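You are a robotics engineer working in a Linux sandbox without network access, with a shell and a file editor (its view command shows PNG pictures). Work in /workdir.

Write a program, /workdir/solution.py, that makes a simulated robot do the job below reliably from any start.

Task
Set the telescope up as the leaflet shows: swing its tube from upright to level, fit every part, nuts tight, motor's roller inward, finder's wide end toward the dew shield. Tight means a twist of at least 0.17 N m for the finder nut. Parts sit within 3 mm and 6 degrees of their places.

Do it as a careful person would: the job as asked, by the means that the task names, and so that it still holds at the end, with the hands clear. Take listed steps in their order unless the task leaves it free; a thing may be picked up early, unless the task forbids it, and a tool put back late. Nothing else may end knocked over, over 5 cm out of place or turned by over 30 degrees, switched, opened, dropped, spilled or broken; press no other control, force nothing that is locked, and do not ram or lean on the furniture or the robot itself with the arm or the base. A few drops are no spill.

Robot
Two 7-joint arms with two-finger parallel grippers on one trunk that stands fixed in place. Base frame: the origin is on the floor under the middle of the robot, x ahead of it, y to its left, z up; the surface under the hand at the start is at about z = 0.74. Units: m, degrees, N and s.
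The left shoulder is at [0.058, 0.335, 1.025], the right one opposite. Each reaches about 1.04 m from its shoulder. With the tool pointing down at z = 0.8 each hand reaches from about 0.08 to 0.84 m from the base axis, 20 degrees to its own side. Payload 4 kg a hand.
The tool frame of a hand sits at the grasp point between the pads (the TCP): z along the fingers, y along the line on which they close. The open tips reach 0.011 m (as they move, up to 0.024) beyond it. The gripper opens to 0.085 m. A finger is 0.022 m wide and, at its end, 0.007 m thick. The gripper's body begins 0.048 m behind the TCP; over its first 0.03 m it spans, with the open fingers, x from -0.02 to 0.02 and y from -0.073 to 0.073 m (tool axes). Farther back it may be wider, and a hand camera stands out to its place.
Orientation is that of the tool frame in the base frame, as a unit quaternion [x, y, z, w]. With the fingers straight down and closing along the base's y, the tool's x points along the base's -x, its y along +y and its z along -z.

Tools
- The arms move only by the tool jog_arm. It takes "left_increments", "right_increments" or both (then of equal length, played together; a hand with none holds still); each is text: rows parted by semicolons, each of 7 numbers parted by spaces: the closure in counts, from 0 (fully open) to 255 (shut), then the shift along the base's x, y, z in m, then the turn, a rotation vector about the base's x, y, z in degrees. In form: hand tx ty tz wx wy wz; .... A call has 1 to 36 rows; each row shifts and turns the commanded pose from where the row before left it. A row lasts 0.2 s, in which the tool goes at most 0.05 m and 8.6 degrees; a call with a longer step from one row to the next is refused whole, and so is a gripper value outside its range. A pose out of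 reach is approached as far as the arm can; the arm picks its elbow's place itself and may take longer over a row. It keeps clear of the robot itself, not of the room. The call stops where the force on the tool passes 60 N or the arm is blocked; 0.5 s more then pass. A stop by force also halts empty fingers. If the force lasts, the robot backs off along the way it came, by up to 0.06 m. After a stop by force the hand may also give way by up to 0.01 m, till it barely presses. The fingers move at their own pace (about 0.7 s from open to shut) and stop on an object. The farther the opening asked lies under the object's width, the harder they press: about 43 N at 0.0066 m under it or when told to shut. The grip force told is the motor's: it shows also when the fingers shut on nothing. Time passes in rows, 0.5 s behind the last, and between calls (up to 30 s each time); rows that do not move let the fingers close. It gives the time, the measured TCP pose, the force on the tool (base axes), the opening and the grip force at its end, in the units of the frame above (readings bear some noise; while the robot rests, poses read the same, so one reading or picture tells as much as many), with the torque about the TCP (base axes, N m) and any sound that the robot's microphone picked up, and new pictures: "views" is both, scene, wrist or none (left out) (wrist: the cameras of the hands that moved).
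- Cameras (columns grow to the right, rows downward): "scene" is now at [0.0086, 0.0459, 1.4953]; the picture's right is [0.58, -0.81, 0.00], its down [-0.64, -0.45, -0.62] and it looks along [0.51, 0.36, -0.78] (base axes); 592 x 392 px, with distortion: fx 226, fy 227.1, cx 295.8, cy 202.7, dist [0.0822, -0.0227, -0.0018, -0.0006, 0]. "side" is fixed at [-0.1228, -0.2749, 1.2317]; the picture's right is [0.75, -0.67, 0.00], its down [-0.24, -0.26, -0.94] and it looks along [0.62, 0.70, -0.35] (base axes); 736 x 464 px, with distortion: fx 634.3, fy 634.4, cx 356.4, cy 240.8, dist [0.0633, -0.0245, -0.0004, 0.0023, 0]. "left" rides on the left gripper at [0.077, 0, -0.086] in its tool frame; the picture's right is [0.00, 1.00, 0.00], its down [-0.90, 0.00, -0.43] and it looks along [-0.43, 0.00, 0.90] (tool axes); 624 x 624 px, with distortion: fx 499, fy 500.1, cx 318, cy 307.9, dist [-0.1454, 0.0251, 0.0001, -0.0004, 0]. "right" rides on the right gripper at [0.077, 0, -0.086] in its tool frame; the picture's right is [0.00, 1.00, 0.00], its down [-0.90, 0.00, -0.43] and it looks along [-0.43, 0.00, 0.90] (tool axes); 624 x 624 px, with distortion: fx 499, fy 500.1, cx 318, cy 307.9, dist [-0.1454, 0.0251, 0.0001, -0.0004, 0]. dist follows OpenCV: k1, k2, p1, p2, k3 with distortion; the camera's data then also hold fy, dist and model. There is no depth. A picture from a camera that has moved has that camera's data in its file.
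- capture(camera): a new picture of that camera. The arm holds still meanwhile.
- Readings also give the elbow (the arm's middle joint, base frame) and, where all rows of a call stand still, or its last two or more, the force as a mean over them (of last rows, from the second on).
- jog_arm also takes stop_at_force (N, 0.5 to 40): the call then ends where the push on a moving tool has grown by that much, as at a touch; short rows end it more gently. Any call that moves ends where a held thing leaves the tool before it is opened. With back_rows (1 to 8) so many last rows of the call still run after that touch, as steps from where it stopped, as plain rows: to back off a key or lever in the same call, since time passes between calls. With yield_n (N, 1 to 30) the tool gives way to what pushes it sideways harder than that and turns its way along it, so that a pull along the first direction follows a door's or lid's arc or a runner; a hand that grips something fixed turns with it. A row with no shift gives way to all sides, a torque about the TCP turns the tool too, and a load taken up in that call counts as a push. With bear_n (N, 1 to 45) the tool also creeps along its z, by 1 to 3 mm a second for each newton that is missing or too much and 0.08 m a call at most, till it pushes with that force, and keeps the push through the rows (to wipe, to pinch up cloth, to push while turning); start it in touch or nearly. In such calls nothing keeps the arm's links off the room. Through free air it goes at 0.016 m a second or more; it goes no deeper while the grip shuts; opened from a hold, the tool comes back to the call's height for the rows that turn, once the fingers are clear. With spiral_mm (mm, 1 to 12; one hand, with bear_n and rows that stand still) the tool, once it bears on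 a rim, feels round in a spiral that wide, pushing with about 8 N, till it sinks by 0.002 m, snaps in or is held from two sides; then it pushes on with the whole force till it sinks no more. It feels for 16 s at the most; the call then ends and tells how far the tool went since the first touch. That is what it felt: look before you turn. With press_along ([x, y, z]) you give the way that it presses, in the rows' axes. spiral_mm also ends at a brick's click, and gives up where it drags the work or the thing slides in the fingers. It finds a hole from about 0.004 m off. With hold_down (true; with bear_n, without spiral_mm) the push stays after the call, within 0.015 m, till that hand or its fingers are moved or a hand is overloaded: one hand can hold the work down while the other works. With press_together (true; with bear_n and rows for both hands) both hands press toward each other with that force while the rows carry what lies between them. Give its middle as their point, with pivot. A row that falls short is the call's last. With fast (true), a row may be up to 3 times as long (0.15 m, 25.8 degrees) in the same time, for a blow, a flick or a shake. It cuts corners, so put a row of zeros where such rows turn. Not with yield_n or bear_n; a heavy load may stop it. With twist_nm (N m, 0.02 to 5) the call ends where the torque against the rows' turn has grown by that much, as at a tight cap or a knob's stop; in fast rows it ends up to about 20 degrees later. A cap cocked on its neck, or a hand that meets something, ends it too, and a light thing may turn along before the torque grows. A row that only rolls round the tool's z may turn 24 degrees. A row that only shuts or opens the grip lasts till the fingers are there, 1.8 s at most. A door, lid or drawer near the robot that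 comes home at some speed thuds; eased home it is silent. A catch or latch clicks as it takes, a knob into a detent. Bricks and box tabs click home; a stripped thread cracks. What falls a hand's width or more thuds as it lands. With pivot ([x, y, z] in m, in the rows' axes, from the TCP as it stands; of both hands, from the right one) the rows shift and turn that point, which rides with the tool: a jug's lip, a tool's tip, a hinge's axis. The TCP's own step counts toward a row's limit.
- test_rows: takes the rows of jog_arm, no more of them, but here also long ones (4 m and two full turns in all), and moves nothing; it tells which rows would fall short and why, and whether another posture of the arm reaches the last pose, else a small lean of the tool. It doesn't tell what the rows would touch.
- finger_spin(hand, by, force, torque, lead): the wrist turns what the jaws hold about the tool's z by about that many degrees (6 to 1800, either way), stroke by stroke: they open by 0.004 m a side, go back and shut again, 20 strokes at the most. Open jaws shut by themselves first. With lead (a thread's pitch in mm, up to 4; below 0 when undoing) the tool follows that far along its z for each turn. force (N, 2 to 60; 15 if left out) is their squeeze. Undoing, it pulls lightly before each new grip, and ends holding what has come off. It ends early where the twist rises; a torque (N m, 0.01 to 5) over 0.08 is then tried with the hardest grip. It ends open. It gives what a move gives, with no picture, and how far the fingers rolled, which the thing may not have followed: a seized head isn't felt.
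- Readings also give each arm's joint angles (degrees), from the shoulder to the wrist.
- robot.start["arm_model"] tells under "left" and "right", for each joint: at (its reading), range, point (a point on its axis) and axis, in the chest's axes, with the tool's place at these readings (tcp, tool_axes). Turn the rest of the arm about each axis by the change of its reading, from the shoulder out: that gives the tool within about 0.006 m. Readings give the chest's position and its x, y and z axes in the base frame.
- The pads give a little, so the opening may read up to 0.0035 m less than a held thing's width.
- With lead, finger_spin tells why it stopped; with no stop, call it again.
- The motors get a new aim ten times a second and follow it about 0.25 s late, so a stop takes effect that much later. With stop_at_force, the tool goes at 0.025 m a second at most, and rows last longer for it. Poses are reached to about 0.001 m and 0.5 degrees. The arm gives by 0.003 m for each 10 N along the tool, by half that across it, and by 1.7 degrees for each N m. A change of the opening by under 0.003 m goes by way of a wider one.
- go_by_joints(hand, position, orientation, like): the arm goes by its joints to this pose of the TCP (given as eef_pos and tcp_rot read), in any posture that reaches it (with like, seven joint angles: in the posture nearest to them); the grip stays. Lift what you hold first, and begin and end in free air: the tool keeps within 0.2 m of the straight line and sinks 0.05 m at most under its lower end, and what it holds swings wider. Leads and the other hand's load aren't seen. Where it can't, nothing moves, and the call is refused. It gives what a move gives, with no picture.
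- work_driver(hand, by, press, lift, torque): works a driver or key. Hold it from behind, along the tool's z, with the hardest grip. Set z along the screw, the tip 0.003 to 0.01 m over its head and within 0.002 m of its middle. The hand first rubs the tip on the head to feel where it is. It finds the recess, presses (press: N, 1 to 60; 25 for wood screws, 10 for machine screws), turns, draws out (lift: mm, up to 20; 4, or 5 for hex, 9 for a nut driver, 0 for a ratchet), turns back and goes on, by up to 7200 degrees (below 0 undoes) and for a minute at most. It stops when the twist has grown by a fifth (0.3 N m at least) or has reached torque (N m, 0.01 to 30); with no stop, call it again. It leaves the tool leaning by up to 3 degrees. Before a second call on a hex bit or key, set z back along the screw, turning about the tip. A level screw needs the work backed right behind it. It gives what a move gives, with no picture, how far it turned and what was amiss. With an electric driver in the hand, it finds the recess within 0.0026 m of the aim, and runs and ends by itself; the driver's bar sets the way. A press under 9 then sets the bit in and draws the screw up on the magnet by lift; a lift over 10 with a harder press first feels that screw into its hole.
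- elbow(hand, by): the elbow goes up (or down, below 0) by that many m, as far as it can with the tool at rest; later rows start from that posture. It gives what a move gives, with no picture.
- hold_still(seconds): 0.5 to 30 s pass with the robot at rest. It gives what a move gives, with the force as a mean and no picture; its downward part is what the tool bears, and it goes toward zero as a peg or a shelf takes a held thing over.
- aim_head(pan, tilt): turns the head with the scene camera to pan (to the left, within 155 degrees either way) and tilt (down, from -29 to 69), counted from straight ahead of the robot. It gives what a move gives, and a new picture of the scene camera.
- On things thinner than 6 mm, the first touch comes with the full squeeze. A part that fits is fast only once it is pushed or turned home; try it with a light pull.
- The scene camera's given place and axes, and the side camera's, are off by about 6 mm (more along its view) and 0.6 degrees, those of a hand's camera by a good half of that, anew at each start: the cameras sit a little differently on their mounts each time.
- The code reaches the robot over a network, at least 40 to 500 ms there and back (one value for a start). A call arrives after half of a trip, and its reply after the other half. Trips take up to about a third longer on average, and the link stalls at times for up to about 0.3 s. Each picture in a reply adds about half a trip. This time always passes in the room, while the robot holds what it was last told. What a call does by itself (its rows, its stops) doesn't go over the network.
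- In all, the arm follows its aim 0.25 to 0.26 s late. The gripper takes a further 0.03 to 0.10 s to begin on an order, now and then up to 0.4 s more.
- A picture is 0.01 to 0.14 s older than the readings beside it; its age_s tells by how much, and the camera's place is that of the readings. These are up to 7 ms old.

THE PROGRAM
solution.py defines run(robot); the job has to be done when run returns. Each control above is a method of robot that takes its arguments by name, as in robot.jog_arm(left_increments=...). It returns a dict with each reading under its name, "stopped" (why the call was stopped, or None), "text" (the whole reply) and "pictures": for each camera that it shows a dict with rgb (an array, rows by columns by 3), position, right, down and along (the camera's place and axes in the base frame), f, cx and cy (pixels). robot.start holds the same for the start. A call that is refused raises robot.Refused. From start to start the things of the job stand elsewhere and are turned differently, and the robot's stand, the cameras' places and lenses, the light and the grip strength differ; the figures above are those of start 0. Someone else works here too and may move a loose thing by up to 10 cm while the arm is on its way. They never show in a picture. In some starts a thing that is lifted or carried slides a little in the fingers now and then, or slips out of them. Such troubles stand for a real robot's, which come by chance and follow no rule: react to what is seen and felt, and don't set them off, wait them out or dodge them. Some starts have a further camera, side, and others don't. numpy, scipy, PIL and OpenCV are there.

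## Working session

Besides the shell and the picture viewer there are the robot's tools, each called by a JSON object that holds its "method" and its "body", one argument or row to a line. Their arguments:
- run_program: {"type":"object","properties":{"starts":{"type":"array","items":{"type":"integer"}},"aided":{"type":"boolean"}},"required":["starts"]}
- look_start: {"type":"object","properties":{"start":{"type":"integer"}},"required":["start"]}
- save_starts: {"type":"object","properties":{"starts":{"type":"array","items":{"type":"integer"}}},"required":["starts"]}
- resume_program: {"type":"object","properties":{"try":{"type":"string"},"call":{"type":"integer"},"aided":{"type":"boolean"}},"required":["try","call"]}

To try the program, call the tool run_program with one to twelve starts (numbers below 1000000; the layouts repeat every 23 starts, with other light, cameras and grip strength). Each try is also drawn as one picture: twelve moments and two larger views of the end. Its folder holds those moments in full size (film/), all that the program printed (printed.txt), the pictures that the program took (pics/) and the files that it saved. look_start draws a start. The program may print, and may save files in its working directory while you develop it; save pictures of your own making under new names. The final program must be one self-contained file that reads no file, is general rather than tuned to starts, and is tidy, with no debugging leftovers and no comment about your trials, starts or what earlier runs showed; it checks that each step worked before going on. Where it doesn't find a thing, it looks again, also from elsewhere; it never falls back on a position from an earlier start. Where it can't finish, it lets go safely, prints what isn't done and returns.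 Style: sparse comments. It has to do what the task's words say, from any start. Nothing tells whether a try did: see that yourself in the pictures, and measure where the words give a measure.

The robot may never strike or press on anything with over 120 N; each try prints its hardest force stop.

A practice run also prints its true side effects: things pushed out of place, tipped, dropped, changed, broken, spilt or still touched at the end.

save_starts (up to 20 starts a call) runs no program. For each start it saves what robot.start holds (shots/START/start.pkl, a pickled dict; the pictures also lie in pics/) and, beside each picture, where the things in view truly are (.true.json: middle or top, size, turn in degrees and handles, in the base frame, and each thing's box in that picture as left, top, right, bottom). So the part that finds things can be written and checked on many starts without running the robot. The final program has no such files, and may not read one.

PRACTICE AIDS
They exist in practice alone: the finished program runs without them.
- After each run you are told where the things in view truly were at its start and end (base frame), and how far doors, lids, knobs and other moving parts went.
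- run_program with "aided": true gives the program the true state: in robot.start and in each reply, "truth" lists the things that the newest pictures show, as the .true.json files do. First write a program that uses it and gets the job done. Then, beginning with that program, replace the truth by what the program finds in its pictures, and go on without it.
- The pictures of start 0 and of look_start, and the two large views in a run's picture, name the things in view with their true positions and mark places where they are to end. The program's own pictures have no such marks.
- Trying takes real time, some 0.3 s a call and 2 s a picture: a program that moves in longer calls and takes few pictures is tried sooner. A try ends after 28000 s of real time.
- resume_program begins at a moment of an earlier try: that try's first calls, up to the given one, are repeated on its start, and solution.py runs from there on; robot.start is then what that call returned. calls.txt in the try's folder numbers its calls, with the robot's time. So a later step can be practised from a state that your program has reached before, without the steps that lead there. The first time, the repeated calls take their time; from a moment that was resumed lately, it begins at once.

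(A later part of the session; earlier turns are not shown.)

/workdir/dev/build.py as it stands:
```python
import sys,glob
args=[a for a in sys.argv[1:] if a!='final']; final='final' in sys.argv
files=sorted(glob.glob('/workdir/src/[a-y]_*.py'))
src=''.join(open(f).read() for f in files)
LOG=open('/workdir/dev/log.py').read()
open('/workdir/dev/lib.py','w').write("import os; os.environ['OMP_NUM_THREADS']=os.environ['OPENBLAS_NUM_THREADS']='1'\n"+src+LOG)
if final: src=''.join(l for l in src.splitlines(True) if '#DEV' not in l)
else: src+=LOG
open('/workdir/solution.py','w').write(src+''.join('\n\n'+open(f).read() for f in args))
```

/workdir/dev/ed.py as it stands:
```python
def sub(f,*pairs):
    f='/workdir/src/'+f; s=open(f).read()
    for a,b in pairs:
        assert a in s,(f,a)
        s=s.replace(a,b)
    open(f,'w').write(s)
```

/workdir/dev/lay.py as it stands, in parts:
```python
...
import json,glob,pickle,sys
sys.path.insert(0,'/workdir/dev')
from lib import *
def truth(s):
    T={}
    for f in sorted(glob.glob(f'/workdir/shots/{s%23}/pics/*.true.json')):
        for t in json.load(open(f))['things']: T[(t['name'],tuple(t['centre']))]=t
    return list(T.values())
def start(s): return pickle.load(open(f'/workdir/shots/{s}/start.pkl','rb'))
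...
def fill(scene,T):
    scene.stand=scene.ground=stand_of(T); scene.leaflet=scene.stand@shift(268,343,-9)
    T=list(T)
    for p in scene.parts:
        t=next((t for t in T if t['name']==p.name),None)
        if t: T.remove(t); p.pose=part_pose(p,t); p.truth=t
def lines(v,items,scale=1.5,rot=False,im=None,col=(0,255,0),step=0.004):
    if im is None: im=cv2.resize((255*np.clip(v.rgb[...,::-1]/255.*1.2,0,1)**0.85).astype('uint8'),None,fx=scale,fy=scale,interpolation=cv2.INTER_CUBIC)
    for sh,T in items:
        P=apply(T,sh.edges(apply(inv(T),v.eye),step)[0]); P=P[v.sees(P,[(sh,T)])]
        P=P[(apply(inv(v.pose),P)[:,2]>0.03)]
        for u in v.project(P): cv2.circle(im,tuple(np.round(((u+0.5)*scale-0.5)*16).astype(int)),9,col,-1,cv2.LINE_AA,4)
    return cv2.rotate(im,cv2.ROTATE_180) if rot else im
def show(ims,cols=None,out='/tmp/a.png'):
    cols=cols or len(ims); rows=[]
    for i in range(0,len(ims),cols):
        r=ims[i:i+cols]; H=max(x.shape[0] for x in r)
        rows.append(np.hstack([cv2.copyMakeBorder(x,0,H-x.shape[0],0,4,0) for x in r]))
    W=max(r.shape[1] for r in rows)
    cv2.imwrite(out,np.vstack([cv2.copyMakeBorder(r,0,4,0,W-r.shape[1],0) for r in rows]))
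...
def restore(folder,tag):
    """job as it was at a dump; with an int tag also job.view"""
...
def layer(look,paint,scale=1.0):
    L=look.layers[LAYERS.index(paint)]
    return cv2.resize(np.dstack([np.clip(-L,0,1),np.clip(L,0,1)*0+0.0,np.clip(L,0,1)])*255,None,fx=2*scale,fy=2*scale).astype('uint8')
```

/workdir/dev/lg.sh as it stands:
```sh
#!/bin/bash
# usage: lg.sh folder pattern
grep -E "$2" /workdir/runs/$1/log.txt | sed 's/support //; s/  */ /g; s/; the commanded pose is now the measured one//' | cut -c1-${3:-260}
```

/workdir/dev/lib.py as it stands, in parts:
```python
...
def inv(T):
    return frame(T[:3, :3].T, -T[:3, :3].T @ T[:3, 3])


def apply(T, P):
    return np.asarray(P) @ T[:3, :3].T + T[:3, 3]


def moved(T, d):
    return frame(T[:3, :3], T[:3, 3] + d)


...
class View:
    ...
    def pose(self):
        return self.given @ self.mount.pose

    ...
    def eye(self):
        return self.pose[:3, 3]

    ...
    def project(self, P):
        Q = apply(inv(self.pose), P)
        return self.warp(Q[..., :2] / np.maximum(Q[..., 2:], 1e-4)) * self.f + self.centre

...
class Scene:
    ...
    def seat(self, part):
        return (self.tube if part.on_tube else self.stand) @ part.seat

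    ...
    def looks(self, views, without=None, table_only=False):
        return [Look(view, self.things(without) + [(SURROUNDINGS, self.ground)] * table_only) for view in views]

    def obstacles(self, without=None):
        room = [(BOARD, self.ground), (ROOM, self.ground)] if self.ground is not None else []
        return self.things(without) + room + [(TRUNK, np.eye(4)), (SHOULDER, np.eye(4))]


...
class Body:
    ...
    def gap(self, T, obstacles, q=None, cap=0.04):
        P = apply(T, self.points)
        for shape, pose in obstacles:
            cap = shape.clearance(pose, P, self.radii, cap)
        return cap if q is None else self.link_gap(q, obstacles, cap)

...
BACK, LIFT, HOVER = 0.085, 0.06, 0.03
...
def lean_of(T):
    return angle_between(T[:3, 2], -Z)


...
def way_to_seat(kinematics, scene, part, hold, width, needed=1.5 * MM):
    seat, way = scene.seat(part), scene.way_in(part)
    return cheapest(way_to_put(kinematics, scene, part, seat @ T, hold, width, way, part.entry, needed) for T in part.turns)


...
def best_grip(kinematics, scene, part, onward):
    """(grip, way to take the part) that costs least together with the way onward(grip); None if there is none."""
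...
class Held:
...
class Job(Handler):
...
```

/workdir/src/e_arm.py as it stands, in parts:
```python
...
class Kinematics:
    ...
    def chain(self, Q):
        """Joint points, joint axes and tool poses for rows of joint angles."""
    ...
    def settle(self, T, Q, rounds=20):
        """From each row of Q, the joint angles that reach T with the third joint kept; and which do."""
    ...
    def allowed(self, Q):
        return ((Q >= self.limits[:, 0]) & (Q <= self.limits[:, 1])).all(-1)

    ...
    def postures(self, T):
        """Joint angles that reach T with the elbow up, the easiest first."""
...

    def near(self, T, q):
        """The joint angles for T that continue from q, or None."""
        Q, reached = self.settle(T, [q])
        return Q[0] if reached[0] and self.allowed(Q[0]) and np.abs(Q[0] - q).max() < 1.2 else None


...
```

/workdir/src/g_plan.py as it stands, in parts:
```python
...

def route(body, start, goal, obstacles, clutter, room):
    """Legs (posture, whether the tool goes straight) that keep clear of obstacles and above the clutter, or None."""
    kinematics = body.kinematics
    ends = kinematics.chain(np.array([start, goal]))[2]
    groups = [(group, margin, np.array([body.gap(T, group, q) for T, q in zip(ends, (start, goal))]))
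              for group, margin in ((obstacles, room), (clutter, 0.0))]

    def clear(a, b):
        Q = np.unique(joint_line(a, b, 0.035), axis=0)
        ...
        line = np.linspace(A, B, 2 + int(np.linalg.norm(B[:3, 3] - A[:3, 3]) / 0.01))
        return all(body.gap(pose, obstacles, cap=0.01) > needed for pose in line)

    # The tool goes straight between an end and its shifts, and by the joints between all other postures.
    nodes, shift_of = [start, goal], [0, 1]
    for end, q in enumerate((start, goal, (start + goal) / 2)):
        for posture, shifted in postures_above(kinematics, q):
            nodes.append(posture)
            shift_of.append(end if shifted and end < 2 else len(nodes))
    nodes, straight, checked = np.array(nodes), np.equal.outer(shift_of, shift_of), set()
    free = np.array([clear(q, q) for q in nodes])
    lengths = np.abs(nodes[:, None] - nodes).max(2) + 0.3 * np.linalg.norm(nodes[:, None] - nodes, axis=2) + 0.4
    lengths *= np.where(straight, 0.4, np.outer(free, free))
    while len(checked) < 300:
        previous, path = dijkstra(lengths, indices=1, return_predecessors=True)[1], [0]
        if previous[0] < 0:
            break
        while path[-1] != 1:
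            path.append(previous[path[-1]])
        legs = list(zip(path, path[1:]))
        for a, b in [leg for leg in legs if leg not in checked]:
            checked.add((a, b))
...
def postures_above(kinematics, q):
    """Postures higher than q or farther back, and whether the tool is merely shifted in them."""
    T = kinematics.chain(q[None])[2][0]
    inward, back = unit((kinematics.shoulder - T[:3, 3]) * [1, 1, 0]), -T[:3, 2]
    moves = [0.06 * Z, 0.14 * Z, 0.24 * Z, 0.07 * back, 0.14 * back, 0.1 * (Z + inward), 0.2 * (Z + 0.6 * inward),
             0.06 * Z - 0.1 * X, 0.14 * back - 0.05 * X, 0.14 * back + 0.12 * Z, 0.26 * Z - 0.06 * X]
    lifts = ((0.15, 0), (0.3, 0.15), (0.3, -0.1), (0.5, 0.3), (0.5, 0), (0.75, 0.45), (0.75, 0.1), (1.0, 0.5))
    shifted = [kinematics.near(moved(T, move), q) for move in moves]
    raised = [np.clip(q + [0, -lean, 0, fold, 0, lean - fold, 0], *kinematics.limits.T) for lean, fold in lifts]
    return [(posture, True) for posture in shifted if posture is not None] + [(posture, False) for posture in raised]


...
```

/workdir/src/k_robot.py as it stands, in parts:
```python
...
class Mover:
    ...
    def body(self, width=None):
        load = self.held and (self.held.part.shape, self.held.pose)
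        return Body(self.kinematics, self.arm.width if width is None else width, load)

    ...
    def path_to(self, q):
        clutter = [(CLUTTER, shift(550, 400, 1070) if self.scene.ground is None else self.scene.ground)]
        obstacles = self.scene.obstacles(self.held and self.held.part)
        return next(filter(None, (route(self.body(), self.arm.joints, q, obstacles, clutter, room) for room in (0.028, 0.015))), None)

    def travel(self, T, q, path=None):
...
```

```bash
cd /workdir && cat > /tmp/e.py <<'E'
import sys; sys.path.insert(0,'/workdir/dev')
from ed import sub
sub('e_arm.py',('''    def near(self, T, q):
        """The joint angles for T that continue from q, or None."""
        Q, reached = self.settle(T, [q])
        return Q[0] if reached[0] and self.allowed(Q[0]) and np.abs(Q[0] - q).max() < 1.2 else None
''','''    def near(self, T, q, swivels=(0,)):
        """The joint angles for T that continue from q with the first of these turns of the third joint that works, or None."""
        Q, reached = self.settle(T, q + np.outer(swivels, np.eye(7)[2]))
        return next(iter(Q[reached & self.allowed(Q) & (np.abs(Q - q).max(1) < 1.2)]), None)
'''))
sub('g_plan.py',("kinematics.near(moved(T, move), q) for","kinematics.near(moved(T, move), q, (0, 0.25, -0.25, 0.5, -0.5)) for"),
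("def route(body, start, goal, obstacles, clutter, room):","def route(body, start, goal, obstacles, clutter, room, extra):"),
("""            shift_of.append(end if shifted and end < 2 else len(nodes))
""","""            shift_of.append(end if shifted and end < 2 else len(nodes))
    random = np.random.default_rng(0)
    for q in random.choice(nodes, extra):
        nodes.append(np.clip(q + random.normal(size=7) * [0.35, 0.15, 0, 0.2, 0.15, 0.25, 0.3], *kinematics.limits.T))
        shift_of.append(len(nodes))
"""),("while len(checked) < 300:","while len(checked) < 200 + 5 * extra:"))
sub('k_robot.py',("""        return next(filter(None, (route(self.body(), self.arm.joints, q, obstacles, clutter, room) for room in (0.028, 0.015))), None)
""","""        paths = (route(self.body(), self.arm.joints, q, obstacles, clutter, *effort) for effort in ((0.028, 0), (0.022, 50), (0.012, 90)))
        return next(filter(None, paths), None)
"""))
E
python3 /tmp/e.py; python3 dev/build.py; cat > /tmp/d.py <<'E'
import sys,time; sys.path.insert(0,'/workdir/dev')
from lay import *
np.set_printoptions(precision=3,suppress=True,linewidth=200)
class R: pass
for s in (3,10,13,18,20):
    r=R(); r.start=start(s); job=Job(r); k=job.kinematics; sc=job.scene; fill(sc,truth(s)); p=sc.parts[0]
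    g,take=best_grip(k,sc,p,lambda g: way_to_seat(k,sc,p,inv(g.pose),g.width))
    q0=k.near(moved(take.pose,LIFT*Z),take.joints); job.arm.reading.update({'left_joint angles':np.degrees(q0),'left_width':g.width}); job.held=Held(p,inv(g.pose),g.width)
    put=way_to_seat(k,sc,p,inv(g.pose),g.width); body=job.body(); obs=sc.obstacles(p)
    t=time.time(); path=job.path_to(put.joints); print(s,g.cost,time.time()-t)
    for q,st in path or (): print('  ',st,np.degrees(q).round(),k.chain(q[None])[2][0][:3,3])
E
OMP_NUM_THREADS=1 python3 /tmp/d.py
```

```text
3 0.6000000000000001 26.546113967895508
   False [-22.   2.  14. 128.  -6.  50. -94.] [0.281 0.461 0.936]
   False [  18.    1.   29.  142.  -31.   29. -142.] [0.335 0.304 0.899]
   False [  18.   19.   29.  137.  -31.   20. -142.] [0.372 0.354 0.837]
10 0.6000000000000001 25.532809734344482
   False [-30.   3.  14.  93.  -7.  68. -56.] [0.387 0.596 1.118]
   False [   5.  -17.   29.  142.  -35.   42. -118.] [0.32  0.303 0.985]
   False [  18.    1.   29.  142.  -31.   29. -142.] [0.335 0.304 0.899]
   False [  18.   19.   29.  137.  -31.   20. -142.] [0.372 0.354 0.837]
13 0.4 21.47911047935486
18 0.2 3.1239750385284424
   True [ -35.   60.    0.   37.  -14.   76. -115.] [0.687 0.678 0.894]
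   False [ -46.   32.    0.   60.   -5.   77. -143.] [0.498 0.736 1.073]
   False [ -37.    8.    0.   91.  -10.   69. -140.] [0.436 0.554 1.092]
   True [ -34.   30.    0.  113.  -20.   25. -129.] [0.472 0.554 0.837]
20 0.6000000000000001 29.140206813812256
   True [-29.   1.   0. 128.   4.  60.  21.] [0.234 0.448 0.943]
   False [  18.    1.   29.  142.  -31.   29. -142.] [0.335 0.304 0.899]
   False [  18.   19.   29.  137.  -31.   20. -142.] [0.372 0.354 0.837]
```

```bash
cd /workdir && cat > /tmp/d.py <<'E'
import sys,time; sys.path.insert(0,'/workdir/dev')
from lay import *
np.set_printoptions(precision=3,suppress=True,linewidth=200)
class R: pass
for s in (10,13):
    r=R(); r.start=start(s); job=Job(r); k=job.kinematics; sc=job.scene; fill(sc,truth(s)); p=sc.parts[0]
    g,take=best_grip(k,sc,p,lambda g: way_to_seat(k,sc,p,inv(g.pose),g.width))
    q0=k.near(moved(take.pose,LIFT*Z),take.joints); job.arm.reading.update({'left_joint angles':np.degrees(q0),'left_width':g.width}); job.held=Held(p,inv(g.pose),g.width)
    put=way_to_seat(k,sc,p,inv(g.pose),g.width); body=job.body(); obs=sc.obstacles(p)
    print(s,g.cost,take.cost,put.cost,np.degrees(q0).round(),np.degrees(put.joints).round(),take.pose[:3,3], lean_of(put.pose))
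    T0=put.before; print(T0[:3,3],[np.degrees(q).round() for q in k.postures(T0)])
    for d in [(0,0,.06),(0,0,.14),(0,0,.24),(-.015,0,.07),(-.03,0,.14),(-.05,0,.1),(-.06,0,.2),(-.04,0,.26),(-.02,-.06,.04),(-.02,-.1,.06),(-.03,-.06,.14)]:
        T=moved(T0,np.array(d)); q=k.near(T,put.joints,(0,.25,-.25,.5,-.5))
        print('  ',d,None if q is None else np.degrees(q).round(),[(i,round(float(body.gap(T,[o],q)),3)) for i,o in enumerate(obs) if body.gap(T,[o],q)<0.03], np.degrees(k.settle(T,[put.joints])[0][0]).round())
E
OMP_NUM_THREADS=1 python3 /tmp/d.py
```

```text
10 0.6000000000000001 0.10656184953434314 2.761210902730136 [ 1. 48.  0. 73.  7. 65. 46.] [  18.   19.   29.  137.  -31.   20. -142.] [0.612 0.358 0.779] 9.000000000714556
[0.372 0.354 0.837] [array([  18.,   19.,   29.,  137.,  -31.,   20., -142.]), array([-29.,  20., -29., 136.,  29.,  19., 155.]), array([-49.,  30., -57., 135.,  57.,  30., 127.]), array([  38.,   25.,   57.,  138.,  -53.,   29., -118.])]
   (0, 0, 0.06) [  20.    8.   29.  132.  -10.   32. -164.] [(0, 0.0), (1, 0.019)] [  20.    8.   29.  132.  -10.   32. -164.]
   (0, 0, 0.14) None [(0, 0.011), (1, 0.001)] [  23.   -2.   29.  123.   -0.   50. -175.]
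   (0, 0, 0.24) None [(1, 0.024)] [  28.   -8.   29.  108.    4.   70. -180.]
   (-0.015, 0, 0.07) [  34.    5.   43.  133.   -9.   34. -164.] [(0, 0.014), (1, 0.019)] [  21.    5.   29.  133.   -6.   34. -167.]
   (-0.03, 0, 0.14) None [(0, 0.014)] [  25.   -6.   29.  126.    3.   50. -178.]
   (-0.05, 0, 0.1) None [(0, 0.014)] [  24.   -5.   29.  134.    2.   41. -177.]
   (-0.06, 0, 0.2) None [] [  32.  -17.   29.  121.    9.   65. -188.]
   (-0.04, 0, 0.26) None [] [  33.  -15.   29.  109.    8.   76. -186.]
   (-0.02, -0.06, 0.04) [  57.   12.   57.  137.  -22.   28. -162.] [(0, 0.028)] [  33.    9.   29.  137.   -8.   26. -178.]
   (-0.02, -0.1, 0.06) None [] [  43.    7.   29.  133.   -2.   32. -193.]
   (-0.03, -0.06, 0.14) None [] [  40.   -6.   29.  126.    6.   50. -195.]
13 0.4 1.3987756217556204 3.0783851036362138 [-11.  16.   0. 138.  21.  32.  49.] [-49.  29. -57. 138.  64.  27. 119.] [0.276 0.431 0.783] 12.000000000527143
[0.371 0.354 0.837] [array([-29.,  20., -29., 139.,  37.,  15., 148.]), array([  17.,   18.,   29.,  140.,  -41.,   16., -132.]), array([-49.,  29., -57., 138.,  64.,  27., 119.]), array([  38.,   24.,   57.,  141.,  -61.,   26., -109.]), array([ -49.,   29.,  -57.,  138., -116.,  -27.,  -61.]), array([ 38.,  24.,  57., 141., 119., -26.,  71.])]
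   (0, 0, 0.06) [-56.  14. -57. 133.  24.  30. 161.] [(0, 0.001), (1, 0.021)] [-56.  14. -57. 133.  23.  30. 161.]
   (0, 0, 0.14) None [(0, 0.011), (1, 0.001)] [-67.  -3. -57. 123.  -6.  47. 193.]
   (0, 0, 0.24) None [(1, 0.024)] [-101.  -29.  -57.  108.  -33.   81.  229.]
   (-0.015, 0, 0.07) [-69.  13. -72. 134.  24.  32. 160.] [(0, 0.015), (1, 0.019)] [-59.   8. -57. 134.  13.  30. 172.]
   (-0.03, 0, 0.14) None [(0, 0.014)] [-78. -13. -57. 127. -20.  51. 212.]
   (-0.05, 0, 0.1) None [(0, 0.014)] [-75.  -9. -57. 135. -18.  40. 210.]
   (-0.06, 0, 0.2) None [] [-65.  -2. -57. 120. -11.  41. 203.]
   (-0.04, 0, 0.26) None [] [-90. -19. -57. 110. -25.  73. 222.]
   (-0.02, -0.06, 0.04) [-40.  15. -57. 137.  37.  27. 133.] [] [-40.  15. -57. 137.  37.  27. 133.]
   (-0.02, -0.1, 0.06) [-32.  12. -57. 134.  29.  32. 133.] [] [-32.  12. -57. 134.  29.  32. 133.]
   (-0.03, -0.06, 0.14) None [] [-62. -13. -57. 127. -15.  49. 193.]
```

```bash
cd /workdir && cat > /tmp/e.py <<'E'
import sys; sys.path.insert(0,'/workdir/dev')
from ed import sub
sub('g_plan.py',("""0.14 * back + 0.12 * Z, 0.26 * Z - 0.06 * X]""","""0.14 * back + 0.12 * Z, 0.26 * Z - 0.06 * X,
             *np.array([(-0.02, -0.07, 0.04), (-0.02, -0.11, 0.07), (-0.02, 0.09, 0.06)])]"""),
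("Postures higher than q or farther back,","Postures higher than q, farther back or aside,"))
E
python3 /tmp/e.py; python3 dev/build.py; cat > /tmp/d.py <<'E'
import sys,time; sys.path.insert(0,'/workdir/dev')
from lay import *
np.set_printoptions(precision=3,suppress=True,linewidth=200)
class R: pass
for s in (2,3,10,13,20):
    r=R(); r.start=start(s); job=Job(r); k=job.kinematics; sc=job.scene; fill(sc,truth(s)); p=sc.parts[0]
    g,take=best_grip(k,sc,p,lambda g: way_to_seat(k,sc,p,inv(g.pose),g.width))
    q0=k.near(moved(take.pose,LIFT*Z),take.joints); job.arm.reading.update({'left_joint angles':np.degrees(q0),'left_width':g.width}); job.held=Held(p,inv(g.pose),g.width)
    put=way_to_seat(k,sc,p,inv(g.pose),g.width); body=job.body(); obs=sc.obstacles(p)
    t=time.time(); path=job.path_to(put.joints); print(s,g.cost,time.time()-t)
    for q,st in path or (): print('  ',st,np.degrees(q).round(),k.chain(q[None])[2][0][:3,3])
E
OMP_NUM_THREADS=1 python3 /tmp/d.py
```

```text
2 0.6000000000000001 3.333552598953247
   True [-44.  14.   0. 119.  -4.  56. -17.] [0.28  0.518 0.913]
   False [ -17.  -10.    0.  139.   -4.   43. -160.] [0.275 0.381 0.937]
   True [ -16.   18.    0.  135.   -8.   18. -157.] [0.372 0.404 0.837]
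3 0.6000000000000001 6.111284255981445
   True [-66.   2.   0. 105.  -4.  80. -25.] [0.193 0.571 1.043]
   False [  18.  -10.   29.  137.  -31.   49. -142.] [0.304 0.246 0.974]
   False [  59.   13.   57.  137.  -22.   29. -165.] [0.352 0.284 0.877]
   True [  18.   19.   29.  137.  -31.   20. -142.] [0.372 0.354 0.837]
10 0.6000000000000001 10.029185771942139
   True [12. 43.  0. 70.  6. 75. 36.] [0.592 0.248 0.909]
   False [ 32.   7.  14. 105.  -5.  57. -44.] [0.437 0.181 1.021]
   False [  59.   13.   57.  137.  -22.   29. -165.] [0.352 0.284 0.877]
   True [  18.   19.   29.  137.  -31.   20. -142.] [0.372 0.354 0.837]
13 0.4 2.2908594608306885
   True [  5.   7.   0. 138.  14.  44.  41.] [0.256 0.361 0.883]
   False [-38.  16. -57. 137.  38.  28. 130.] [0.351 0.284 0.877]
   True [-49.  29. -57. 138.  64.  27. 119.] [0.371 0.354 0.837]
20 0.6000000000000001 7.791040420532227
   True [-30.  17.   0. 116.   5.  55.  21.] [0.318 0.502 0.903]
   False [ -6. -21.  14. 142. -13.  49. -61.] [0.25  0.335 0.962]
   False [  59.   13.   57.  137.  -21.   29. -165.] [0.352 0.284 0.877]
   True [  18.   19.   29.  137.  -31.   20. -142.] [0.372 0.354 0.837]
```

{"method": "run_program", "body": {
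  "starts": [25,26,33,24,40,23]
}}

```text
start 25: the program ran to its end; ended at 1491 s after 528 calls; force stops 0; side effects: none; picture: runs/020_start25/film.png
truly, at the start (base frame, m): roller motor middle [0.437, 0.765, 0.77], turned -88.0 degrees; battery pack middle [0.402, 0.691, 0.766], turned 80.0 degrees; keypad middle [0.286, 0.601, 0.76], turned 153.0 degrees; blue eyepiece middle [0.338, 0.067, 0.778], turned 179.0 degrees; green eyepiece middle [0.643, 0.297, 0.766], turned 12.0 degrees; red eyepiece middle [0.25, 0.094, 0.782], turned 136.0 degrees; barlow lens middle [0.471, 0.192, 0.779], turned -172.0 degrees; counterweight middle [0.456, 0.073, 0.76], turned -54.0 degrees; dew shield middle [0.52, 0.675, 0.781], turned -6.0 degrees; finder bracket middle [0.279, 0.413, 0.764], turned 109.0 degrees; finder scope middle [0.262, 0.732, 0.772], turned -50.0 degrees; finder nut middle [0.272, 0.513, 0.756], turned 35.0 degrees; finder nut middle [0.327, 0.004, 0.747], turned -101.0 degrees; telescope tube middle [0.488, 0.412, 0.956], turned to -0.0 degrees (shut 0.0, open 90.0); telescope stand middle [0.45, 0.41, 0.857], turned -90.0 degrees; telescope board middle [0.405, 0.41, 0.75], turned -90.0 degrees
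truly, at the end (base frame, m): roller motor middle [0.419, 0.463, 0.949], turned -90.0 degrees; battery pack middle [0.402, 0.537, 0.784], turned 90.0 degrees; keypad middle [0.402, 0.404, 0.778], turned -91.0 degrees; blue eyepiece middle [0.402, 0.341, 0.798], turned 133.0 degrees; green eyepiece middle [0.402, 0.283, 0.795], turned 26.0 degrees; red eyepiece middle [0.489, 0.555, 1.042], turned -15.0 degrees; barlow lens middle [0.489, 0.555, 1.001], turned 113.0 degrees; counterweight middle [0.49, 0.315, 0.989], turned -129.0 degrees; dew shield middle [0.49, 0.256, 0.949], turned -93.0 degrees; finder bracket middle [0.489, 0.41, 0.994], turned 90.0 degrees; finder scope middle [0.49, 0.415, 1.02], turned -90.0 degrees; finder nut middle [0.49, 0.458, 0.992], turned 117.0 degrees; finder nut middle [0.49, 0.362, 0.993], turned -91.0 degrees; telescope tube middle [0.487, 0.403, 0.951], turned to 89.5 degrees (shut 0.0, open 90.0)
truly, parts that move: telescope tube turns from 0 (shut) to 90 (open) degrees: -0 at the start, -0 to 90 on the way, 89.5 at the end
Stopped: the blue eyepiece was not found.
Not done: blue eyepiece, green eyepiece.

start 26: the program ran to its end; ended at 588 s after 241 calls; force stops 0; side effects: none; picture: runs/020_start26/film.png
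truly, at the start (base frame, m): roller motor middle [0.352, 0.768, 0.761], turned 114.0 degrees; battery pack middle [0.228, 0.556, 0.762], turned -3.0 degrees; keypad middle [0.253, 0.645, 0.76], turned 2.0 degrees; blue eyepiece middle [0.634, 0.113, 0.758], turned -81.0 degrees; green eyepiece middle [0.351, 0.138, 0.775], turned -55.0 degrees; red eyepiece middle [0.517, 0.021, 0.782], turned 34.0 degrees; barlow lens middle [0.278, 0.04, 0.779], turned 9.0 degrees; counterweight middle [0.599, 0.412, 0.751], turned -126.0 degrees; dew shield middle [0.52, 0.625, 0.781], turned 1.0 degrees; finder bracket middle [0.298, 0.376, 0.764], turned 113.0 degrees; finder scope middle [0.394, 0.615, 0.772], turned -34.0 degrees; finder nut middle [0.246, 0.252, 0.756], turned 112.0 degrees; finder nut middle [0.359, 0.069, 0.756], turned 155.0 degrees; telescope tube middle [0.487, 0.362, 0.956], turned to -0.0 degrees (shut 0.0, open 90.0); telescope stand middle [0.45, 0.36, 0.857], turned -90.0 degrees; telescope board middle [0.405, 0.36, 0.75], turned -90.0 degrees
truly, at the end (base frame, m): roller motor middle [0.352, 0.768, 0.761], turned 114.0 degrees; battery pack middle [0.402, 0.489, 0.784], turned 90.0 degrees; keypad middle [0.401, 0.355, 0.778], turned 90.0 degrees; blue eyepiece middle [0.401, 0.29, 0.798], turned 18.0 degrees; green eyepiece middle [0.402, 0.233, 0.795], turned -130.0 degrees; red eyepiece middle [0.517, 0.021, 0.782], turned 34.0 degrees; barlow lens middle [0.278, 0.04, 0.779], turned 9.0 degrees; counterweight middle [0.599, 0.412, 0.751], turned -126.0 degrees; dew shield middle [0.52, 0.625, 0.781], turned 2.0 degrees; finder bracket middle [0.298, 0.376, 0.764], turned 113.0 degrees; finder scope middle [0.394, 0.615, 0.772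], turned -34.0 degrees; finder nut middle [0.246, 0.252, 0.756], turned 112.0 degrees; finder nut middle [0.359, 0.069, 0.756], turned 155.0 degrees; telescope tube middle [0.487, 0.362, 0.956], turned to -0.0 degrees (shut 0.0, open 90.0)
truly, parts that move: telescope tube turns from 0 (shut) to 90 (open) degrees: -0 at the start, -0 to -0 on the way, -0 at the end
Stopped: the green eyepiece was not found.
Not done: tube to level, green eyepiece, roller motor, dew shield, counterweight, finder bracket, finder nut, finder nut, finder scope, barlow lens, red eyepiece.

start 33: the program ran to its end; ended at 551 s after 224 calls; force stops 0; side effects: none; picture: runs/020_start33/film.png
truly, at the start (base frame, m): roller motor middle [0.395, 0.71, 0.77], turned 175.0 degrees; battery pack middle [0.312, 0.658, 0.766], turned -76.0 degrees; keypad middle [0.593, 0.381, 0.756], turned 40.0 degrees; blue eyepiece middle [0.604, -0.019, 0.769], turned 110.0 degrees; green eyepiece middle [0.357, 0.141, 0.775], turned -117.0 degrees; red eyepiece middle [0.384, -0.039, 0.773], turned -141.0 degrees; barlow lens middle [0.638, 0.115, 0.77], turned 160.0 degrees; counterweight middle [0.598, 0.212, 0.751], turned 84.0 degrees; dew shield middle [0.52, 0.625, 0.781], turned -9.0 degrees; finder bracket middle [0.295, 0.33, 0.764], turned -90.0 degrees; finder scope middle [0.277, 0.466, 0.772], turned -52.0 degrees; finder nut middle [0.23, 0.147, 0.747], turned 143.0 degrees; finder nut middle [0.501, 0.084, 0.756], turned 144.0 degrees; telescope tube middle [0.487, 0.362, 0.956], turned to -0.0 degrees (shut 0.0, open 90.0); telescope stand middle [0.45, 0.36, 0.857], turned -90.0 degrees; yellow lead middle [0.563, -0.098, 0.743]
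truly, at the end (base frame, m): roller motor middle [0.395, 0.71, 0.77], turned 175.0 degrees; battery pack middle [0.401, 0.489, 0.784], turned -90.0 degrees; keypad middle [0.402, 0.354, 0.778], turned -90.0 degrees; blue eyepiece middle [0.402, 0.291, 0.798], turned -145.0 degrees; green eyepiece middle [0.401, 0.232, 0.795], turned -117.0 degrees; red eyepiece middle [0.384, -0.039, 0.773], turned -141.0 degrees; barlow lens middle [0.638, 0.115, 0.77], turned 160.0 degrees; counterweight middle [0.598, 0.212, 0.751], turned 84.0 degrees; dew shield middle [0.52, 0.625, 0.781], turned -9.0 degrees; finder bracket middle [0.295, 0.33, 0.764], turned -90.0 degrees; finder scope middle [0.277, 0.466, 0.772], turned -52.0 degrees; finder nut middle [0.23, 0.147, 0.747], turned 143.0 degrees; finder nut middle [0.501, 0.084, 0.756], turned 144.0 degrees; telescope tube middle [0.487, 0.362, 0.956], turned to -0.0 degrees (shut 0.0, open 90.0)
truly, parts that move: telescope tube turns from 0 (shut) to 90 (open) degrees: -0 at the start, -0 to -0 on the way, -0 at the end
Stopped: the green eyepiece was not found.
Not done: tube to level, green eyepiece, roller motor, dew shield, counterweight, finder bracket, finder nut, finder nut, finder scope, barlow lens, red eyepiece.

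start 24: the program ran to its end; ended at 683 s after 342 calls; force stops 0; side effects: none; picture: runs/020_start24/film.png
truly, at the start (base frame, m): roller motor middle [0.503, 0.778, 0.77], turned -108.0 degrees; battery pack middle [0.415, 0.757, 0.766], turned 144.0 degrees; keypad middle [0.353, 0.623, 0.76], turned 100.0 degrees; blue eyepiece middle [0.635, 0.049, 0.76], turned -44.0 degrees; green eyepiece middle [0.35, 0.185, 0.775], turned -51.0 degrees; red eyepiece middle [0.385, 0.296, 0.782], turned 173.0 degrees; barlow lens middle [0.453, 0.237, 0.779], turned 108.0 degrees; counterweight middle [0.707, 0.397, 0.751], turned 36.0 degrees; dew shield middle [0.62, 0.725, 0.781], turned -8.0 degrees; finder bracket middle [0.374, 0.464, 0.764], turned -46.0 degrees; finder scope middle [0.617, 0.816, 0.772], turned -59.0 degrees; finder nut middle [0.678, 0.268, 0.747], turned -144.0 degrees; finder nut middle [0.559, 0.144, 0.756], turned -21.0 degrees; telescope tube middle [0.588, 0.462, 0.956], turned to -0.0 degrees (shut 0.0, open 90.0); telescope stand middle [0.55, 0.46, 0.857], turned -90.0 degrees; telescope board middle [0.505, 0.46, 0.75], turned -90.0 degrees
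truly, at the end (base frame, m): roller motor middle [0.518, 0.512, 0.949], turned -90.0 degrees; battery pack middle [0.502, 0.588, 0.784], turned 90.0 degrees; keypad middle [0.502, 0.454, 0.778], turned -90.0 degrees; blue eyepiece middle [0.502, 0.39, 0.798], turned 116.0 degrees; green eyepiece middle [0.502, 0.332, 0.795], turned -36.0 degrees; red eyepiece middle [0.385, 0.296, 0.782], turned 172.0 degrees; barlow lens middle [0.453, 0.237, 0.779], turned 108.0 degrees; counterweight middle [0.59, 0.365, 0.988], turned 127.0 degrees; dew shield middle [0.59, 0.306, 0.948], turned 179.0 degrees; finder bracket middle [0.374, 0.464, 0.764], turned -47.0 degrees; finder scope middle [0.617, 0.816, 0.772], turned -59.0 degrees; finder nut middle [0.678, 0.268, 0.747], turned -144.0 degrees; finder nut middle [0.559, 0.144, 0.756], turned -21.0 degrees; telescope tube middle [0.587, 0.453, 0.951], turned to 90.0 degrees (shut 0.0, open 90.0)
truly, parts that move: telescope tube turns from 0 (shut) to 90 (open) degrees: -0 at the start, -0 to 90 on the way, 90 at the end
Stopped: the counterweight was not found.
Not done: counterweight, finder bracket, finder nut, finder nut, finder scope, barlow lens, red eyepiece.

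start 40: the program ran to its end; ended at 1666 s after 553 calls; force stops 0; side effects: none; picture: runs/020_start40/film.png
truly, at the start (base frame, m): roller motor middle [0.307, 0.682, 0.77], turned -112.0 degrees; battery pack middle [0.375, 0.777, 0.765], turned 174.0 degrees; keypad middle [0.375, 0.499, 0.76], turned 176.0 degrees; blue eyepiece middle [0.512, 0.097, 0.778], turned -94.0 degrees; green eyepiece middle [0.686, 0.402, 0.766], turned 156.0 degrees; red eyepiece middle [0.319, 0.1, 0.782], turned 50.0 degrees; barlow lens middle [0.706, 0.161, 0.77], turned -25.0 degrees; counterweight middle [0.468, 0.17, 0.76], turned -113.0 degrees; dew shield middle [0.57, 0.675, 0.781], turned -6.0 degrees; finder bracket middle [0.415, 0.645, 0.764], turned -17.0 degrees; finder scope middle [0.555, 0.799, 0.75], turned -2.0 degrees; finder nut middle [0.285, 0.34, 0.749], turned -37.0 degrees; finder nut middle [0.351, 0.429, 0.756], turned 174.0 degrees; telescope tube middle [0.538, 0.412, 0.956], turned to -0.0 degrees (shut 0.0, open 90.0); telescope stand middle [0.5, 0.41, 0.857], turned -90.0 degrees; telescope board middle [0.455, 0.41, 0.75], turned -90.0 degrees
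truly, at the end (base frame, m): roller motor middle [0.468, 0.462, 0.949], turned -90.0 degrees; battery pack middle [0.452, 0.538, 0.784], turned -90.0 degrees; keypad middle [0.452, 0.404, 0.778], turned -90.0 degrees; blue eyepiece middle [0.452, 0.341, 0.798], turned -153.0 degrees; green eyepiece middle [0.452, 0.282, 0.795], turned 126.0 degrees; red eyepiece middle [0.319, 0.1, 0.782], turned 50.0 degrees; barlow lens middle [0.706, 0.161, 0.77], turned -25.0 degrees; counterweight middle [0.54, 0.315, 0.988], turned 82.0 degrees; dew shield middle [0.54, 0.256, 0.948], turned 0.0 degrees; finder bracket middle [0.539, 0.41, 0.994], turned 90.0 degrees; finder scope middle [0.555, 0.799, 0.75], turned -2.0 degrees; finder nut middle [0.285, 0.34, 0.749], turned -37.0 degrees; finder nut middle [0.54, 0.362, 0.992], turned -132.0 degrees; telescope tube middle [0.538, 0.403, 0.951], turned to 90.0 degrees (shut 0.0, open 90.0)
truly, parts that move: telescope tube turns from 0 (shut) to 90 (open) degrees: -0 at the start, -0 to 90 on the way, 90 at the end
Trying again: the keypad slipped out of the fingers.
Trying again: the battery pack slipped out of the fingers.
Trying again: the fingers did not get round the battery pack.
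Trying again: the dew shield slipped out of the fingers.
Trying again: there is no way to grip the finder nut.
Trying again: there is no way to grip the finder nut.
Trying again: there is no way to grip the finder nut.
Trying again: there is no way to grip the finder nut.
Trying again: there is no way to grip the finder nut.
Trying again: there is no way to grip the finder nut.
Trying again: there is no way to grip the finder nut.
Trying again: there is no way to grip the finder nut.
Trying again: there is no way to grip the finder nut.
Trying again: there is no way to grip the finder nut.
Trying again: there is no way to grip the finder nut.
Trying again: there is no way to grip the finder nut.
Trying again: there is no way to grip the finder nut.
Trying again: there is no way to grip the finder nut.
Trying again: there is no way to grip the finder nut.
Trying again: there is no way to grip the finder nut.
Stopped: the finder nut would not go into its place.
Not done: finder nut, finder scope, barlow lens, red eyepiece.

start 23: the program ran to its end; ended at 1899 s after 684 calls; force stops 0; side effects: none; picture: runs/020_start23/film.png
truly, at the start (base frame, m): roller motor middle [0.396, 0.689, 0.77], turned -158.0 degrees; battery pack middle [0.361, 0.765, 0.766], turned -123.0 degrees; keypad middle [0.395, 0.575, 0.76], turned 0.0 degrees; blue eyepiece middle [0.724, 0.232, 0.769], turned -163.0 degrees; green eyepiece middle [0.765, 0.426, 0.766], turned 141.0 degrees; red eyepiece middle [0.445, 0.115, 0.782], turned 139.0 degrees; barlow lens middle [0.422, 0.371, 0.779], turned -166.0 degrees; counterweight middle [0.576, 0.15, 0.76], turned 7.0 degrees; dew shield middle [0.62, 0.725, 0.781], turned -4.0 degrees; finder bracket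 middle [0.372, 0.472, 0.764], turned 164.0 degrees; finder scope middle [0.521, 0.88, 0.763], turned 88.0 degrees; finder nut middle [0.33, 0.254, 0.752], turned -93.0 degrees; finder nut middle [0.352, 0.195, 0.756], turned 0.0 degrees; telescope tube middle [0.587, 0.462, 0.956], turned to -0.0 degrees (shut 0.0, open 90.0); telescope stand middle [0.55, 0.46, 0.857], turned -90.0 degrees; telescope board middle [0.505, 0.46, 0.75], turned -90.0 degrees
truly, at the end (base frame, m): roller motor middle [0.519, 0.513, 0.949], turned -90.0 degrees; battery pack middle [0.501, 0.589, 0.784], turned -90.0 degrees; keypad middle [0.502, 0.454, 0.778], turned 89.0 degrees; blue eyepiece middle [0.502, 0.39, 0.798], turned 167.0 degrees; green eyepiece middle [0.502, 0.333, 0.795], turned -110.0 degrees; red eyepiece middle [0.445, 0.115, 0.782], turned 139.0 degrees; barlow lens middle [0.315, 0.288, 0.76], turned -83.0 degrees; counterweight middle [0.589, 0.365, 0.988], turned -140.0 degrees; dew shield middle [0.59, 0.306, 0.948], turned 170.0 degrees; finder bracket middle [0.589, 0.461, 0.994], turned -90.0 degrees; finder scope middle [0.588, 0.465, 1.02], turned -90.0 degrees; finder nut middle [0.59, 0.508, 0.992], turned 12.0 degrees; finder nut middle [0.59, 0.412, 0.992], turned 130.0 degrees; telescope tube middle [0.587, 0.453, 0.951], turned to 90.0 degrees (shut 0.0, open 90.0)
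truly, parts that move: telescope tube turns from 0 (shut) to 90 (open) degrees: -0 at the start, -0 to 90 on the way, 90 at the end
Trying again: the battery pack lies elsewhere now.
Trying again: the counterweight slipped out of the fingers.
Trying again: the finder nut slipped out of the fingers.
Trying again: the barlow lens slipped out of the fingers.
Trying again: the barlow lens slipped out of the fingers.
Trying again: the arm did not get through: stopped in row 1 (left hand): the held thing left the tool; the commanded pose is now the measured one.
Stopped: the barlow lens was not found.
Not done: barlow lens, red eyepiece.
```

```bash
cd /workdir; ls runs/020_start25; for s in 25 26 33 24; do echo == $s; dev/lg.sh 020_start$s 'seated\?|inspect' 140 | awk '{p=$(NF-1); if (p<0.42 || $NF<0.6) print}' | head -14; done
```

```text
calls.txt
film
film.png
log.txt
pics
printed.txt
solution.py
states.pkl
== 25
 309 seated? blue eyepiece [-0.1 -1.1 1.1] 2.23 0.381 0.757
 349 seated? green eyepiece [-1.2 0.2 0.3] 2.19 0.238 0.74
 444 seated? roller motor [0.3 -0.0 1.0] 1.94 0.233 0.664
 491 seated? dew shield [0.9 -2.7 10.4] 1.52 0.0596 0.729
 1308 inspect finder scope 2 0.381 0.784
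 1308 inspect counterweight 0
 1308 seated? counterweight [0.0 0.0 0.0] 0.000115 0 0
 1321 inspect green eyepiece 3 0.171 0.731
 1321 seated? green eyepiece [0.2 -0.2 -0.2] 0.986 -0.283 0.732
 1333 seated? green eyepiece [0.8 -0.7 0.6] 3.19 -0.0135 0.701
 1333 inspect blue eyepiece 3 0.0962 0.694
 1333 seated? blue eyepiece [-0.1 0.7 -2.6] 0.397 0.112 0.833
 1347 seated? blue eyepiece [1.0 -0.7 0.2] 3.03 0.169 0.741
== 26
 436 seated? green eyepiece [-0.9 -1.1 2.8] 1.35 0.345 0.77
 452 seated? green eyepiece [0.1 -0.2 -0.2] 1.42 0.176 0.72
== 33
 400 seated? green eyepiece [0.4 -1.0 2.1] 1.51 0.174 0.774
 415 seated? green eyepiece [-0.1 -0.5 0.1] 1.49 0.164 0.735
== 24
 277 seated? blue eyepiece [1.5 -1.2 2.4] 1.41 0.107 0.718
 287 seated? blue eyepiece [0.9 -0.4 0.2] 1.46 0.29 0.708
 321 seated? green eyepiece [1.2 -0.4 0.7] 1.34 0.31 0.751
 404 seated? roller motor [-0.2 -0.2 -2.0] 1.3 0.155 0.67
 413 seated? roller motor [0.0 -0.4 -0.7] 1.01 0.344 0.667
 462 seated? dew shield [-0.9 -0.6 -1.0] 0.635 0.0947 0.762
 472 seated? dew shield [-0.4 -0.4 -0.9] 0.662 0.307 0.692
 516 seated? counterweight [0.3 0.3 -0.2] 0.305 -0.153 0.788
 529 seated? counterweight [0.6 0.4 0.2] 0.695 0.0537 0.744
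```

```bash
cd /workdir && for s in 25 26 33 24; do dev/lg.sh 020_start$s 'seated\?|pic ' 100 | grep -B1 -E 'seated\? (green|counterw|dew|roller)' | grep -v '^--' | awk -v s=$s '/pic/{p=$3} /seated/{print s, p, $0}' | cut -c1-90 | head -8; done
```

```text
25 41  349 seated? green eyepiece [-1.2 0.2 0.3] 2.19 0.238 0.74
25 50  444 seated? roller motor [0.3 -0.0 1.0] 1.94 0.233 0.664
25 56  491 seated? dew shield [0.9 -2.7 10.4] 1.52 0.0596 0.729
25 58  504 seated? dew shield [-0.2 -0.3 -0.8] 0.811 0.421 0.749
25 64  550 seated? counterweight [-0.1 -0.4 0.6] 0.287 0.513 0.815
25 109  1308 seated? counterweight [0.0 0.0 0.0] 0.000115 0 0
25 111  1321 seated? counterweight [0.2 -0.2 1.3] 0.414 0.503 0.744
25 112  1321 seated? green eyepiece [0.2 -0.2 -0.2] 0.986 -0.283 0.732
26 48  436 seated? green eyepiece [-0.9 -1.1 2.8] 1.35 0.345 0.77
26 50  452 seated? green eyepiece [0.1 -0.2 -0.2] 1.42 0.176 0.72
33 43  400 seated? green eyepiece [0.4 -1.0 2.1] 1.51 0.174 0.774
33 45  415 seated? green eyepiece [-0.1 -0.5 0.1] 1.49 0.164 0.735
24 45  321 seated? green eyepiece [1.2 -0.4 0.7] 1.34 0.31 0.751
24 54  404 seated? roller motor [-0.2 -0.2 -2.0] 1.3 0.155 0.67
24 56  413 seated? roller motor [0.0 -0.4 -0.7] 1.01 0.344 0.667
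24 62  462 seated? dew shield [-0.9 -0.6 -1.0] 0.635 0.0947 0.762
24 64  472 seated? dew shield [-0.4 -0.4 -0.9] 0.662 0.307 0.692
24 70  516 seated? counterweight [0.3 0.3 -0.2] 0.305 -0.153 0.788
24 72  529 seated? counterweight [0.6 0.4 0.2] 0.695 0.0537 0.744
```

```bash
cd /workdir && rm -f /tmp/a.png; cat > /tmp/d.py <<'E'
import sys,time; sys.path.insert(0,'/workdir/dev')
from lay import *
ims=[]
for f,n,i in (('020_start33',43,3),('020_start33',45,3),('020_start24',54,4),('020_start24',62,5),('020_start24',70,6),('020_start24',72,6)):
    job=restore(f,n); s=job.scene; p=s.parts[i]; v=job.view; T=s.seat(p)
    c=v.project(apply(T,p.shape.middle)).astype(int); im=lines(v,[(p.shape,T)],1.5)
    raw=lines(v,[],1.5); look=s.looks([v],p)[0]; L=layer(look,p.paint,1.5)
    def crop(im): 
        im=cv2.copyMakeBorder(im,200,200,200,200,0); x,y=(c*1.5).astype(int)+200; return im[y-130:y+130,x-130:x+130]
    ims.append(np.vstack([crop(raw),crop(im),crop(L)]))
show(ims)
E
python3 /tmp/d.py
```

```text
(no output)
```

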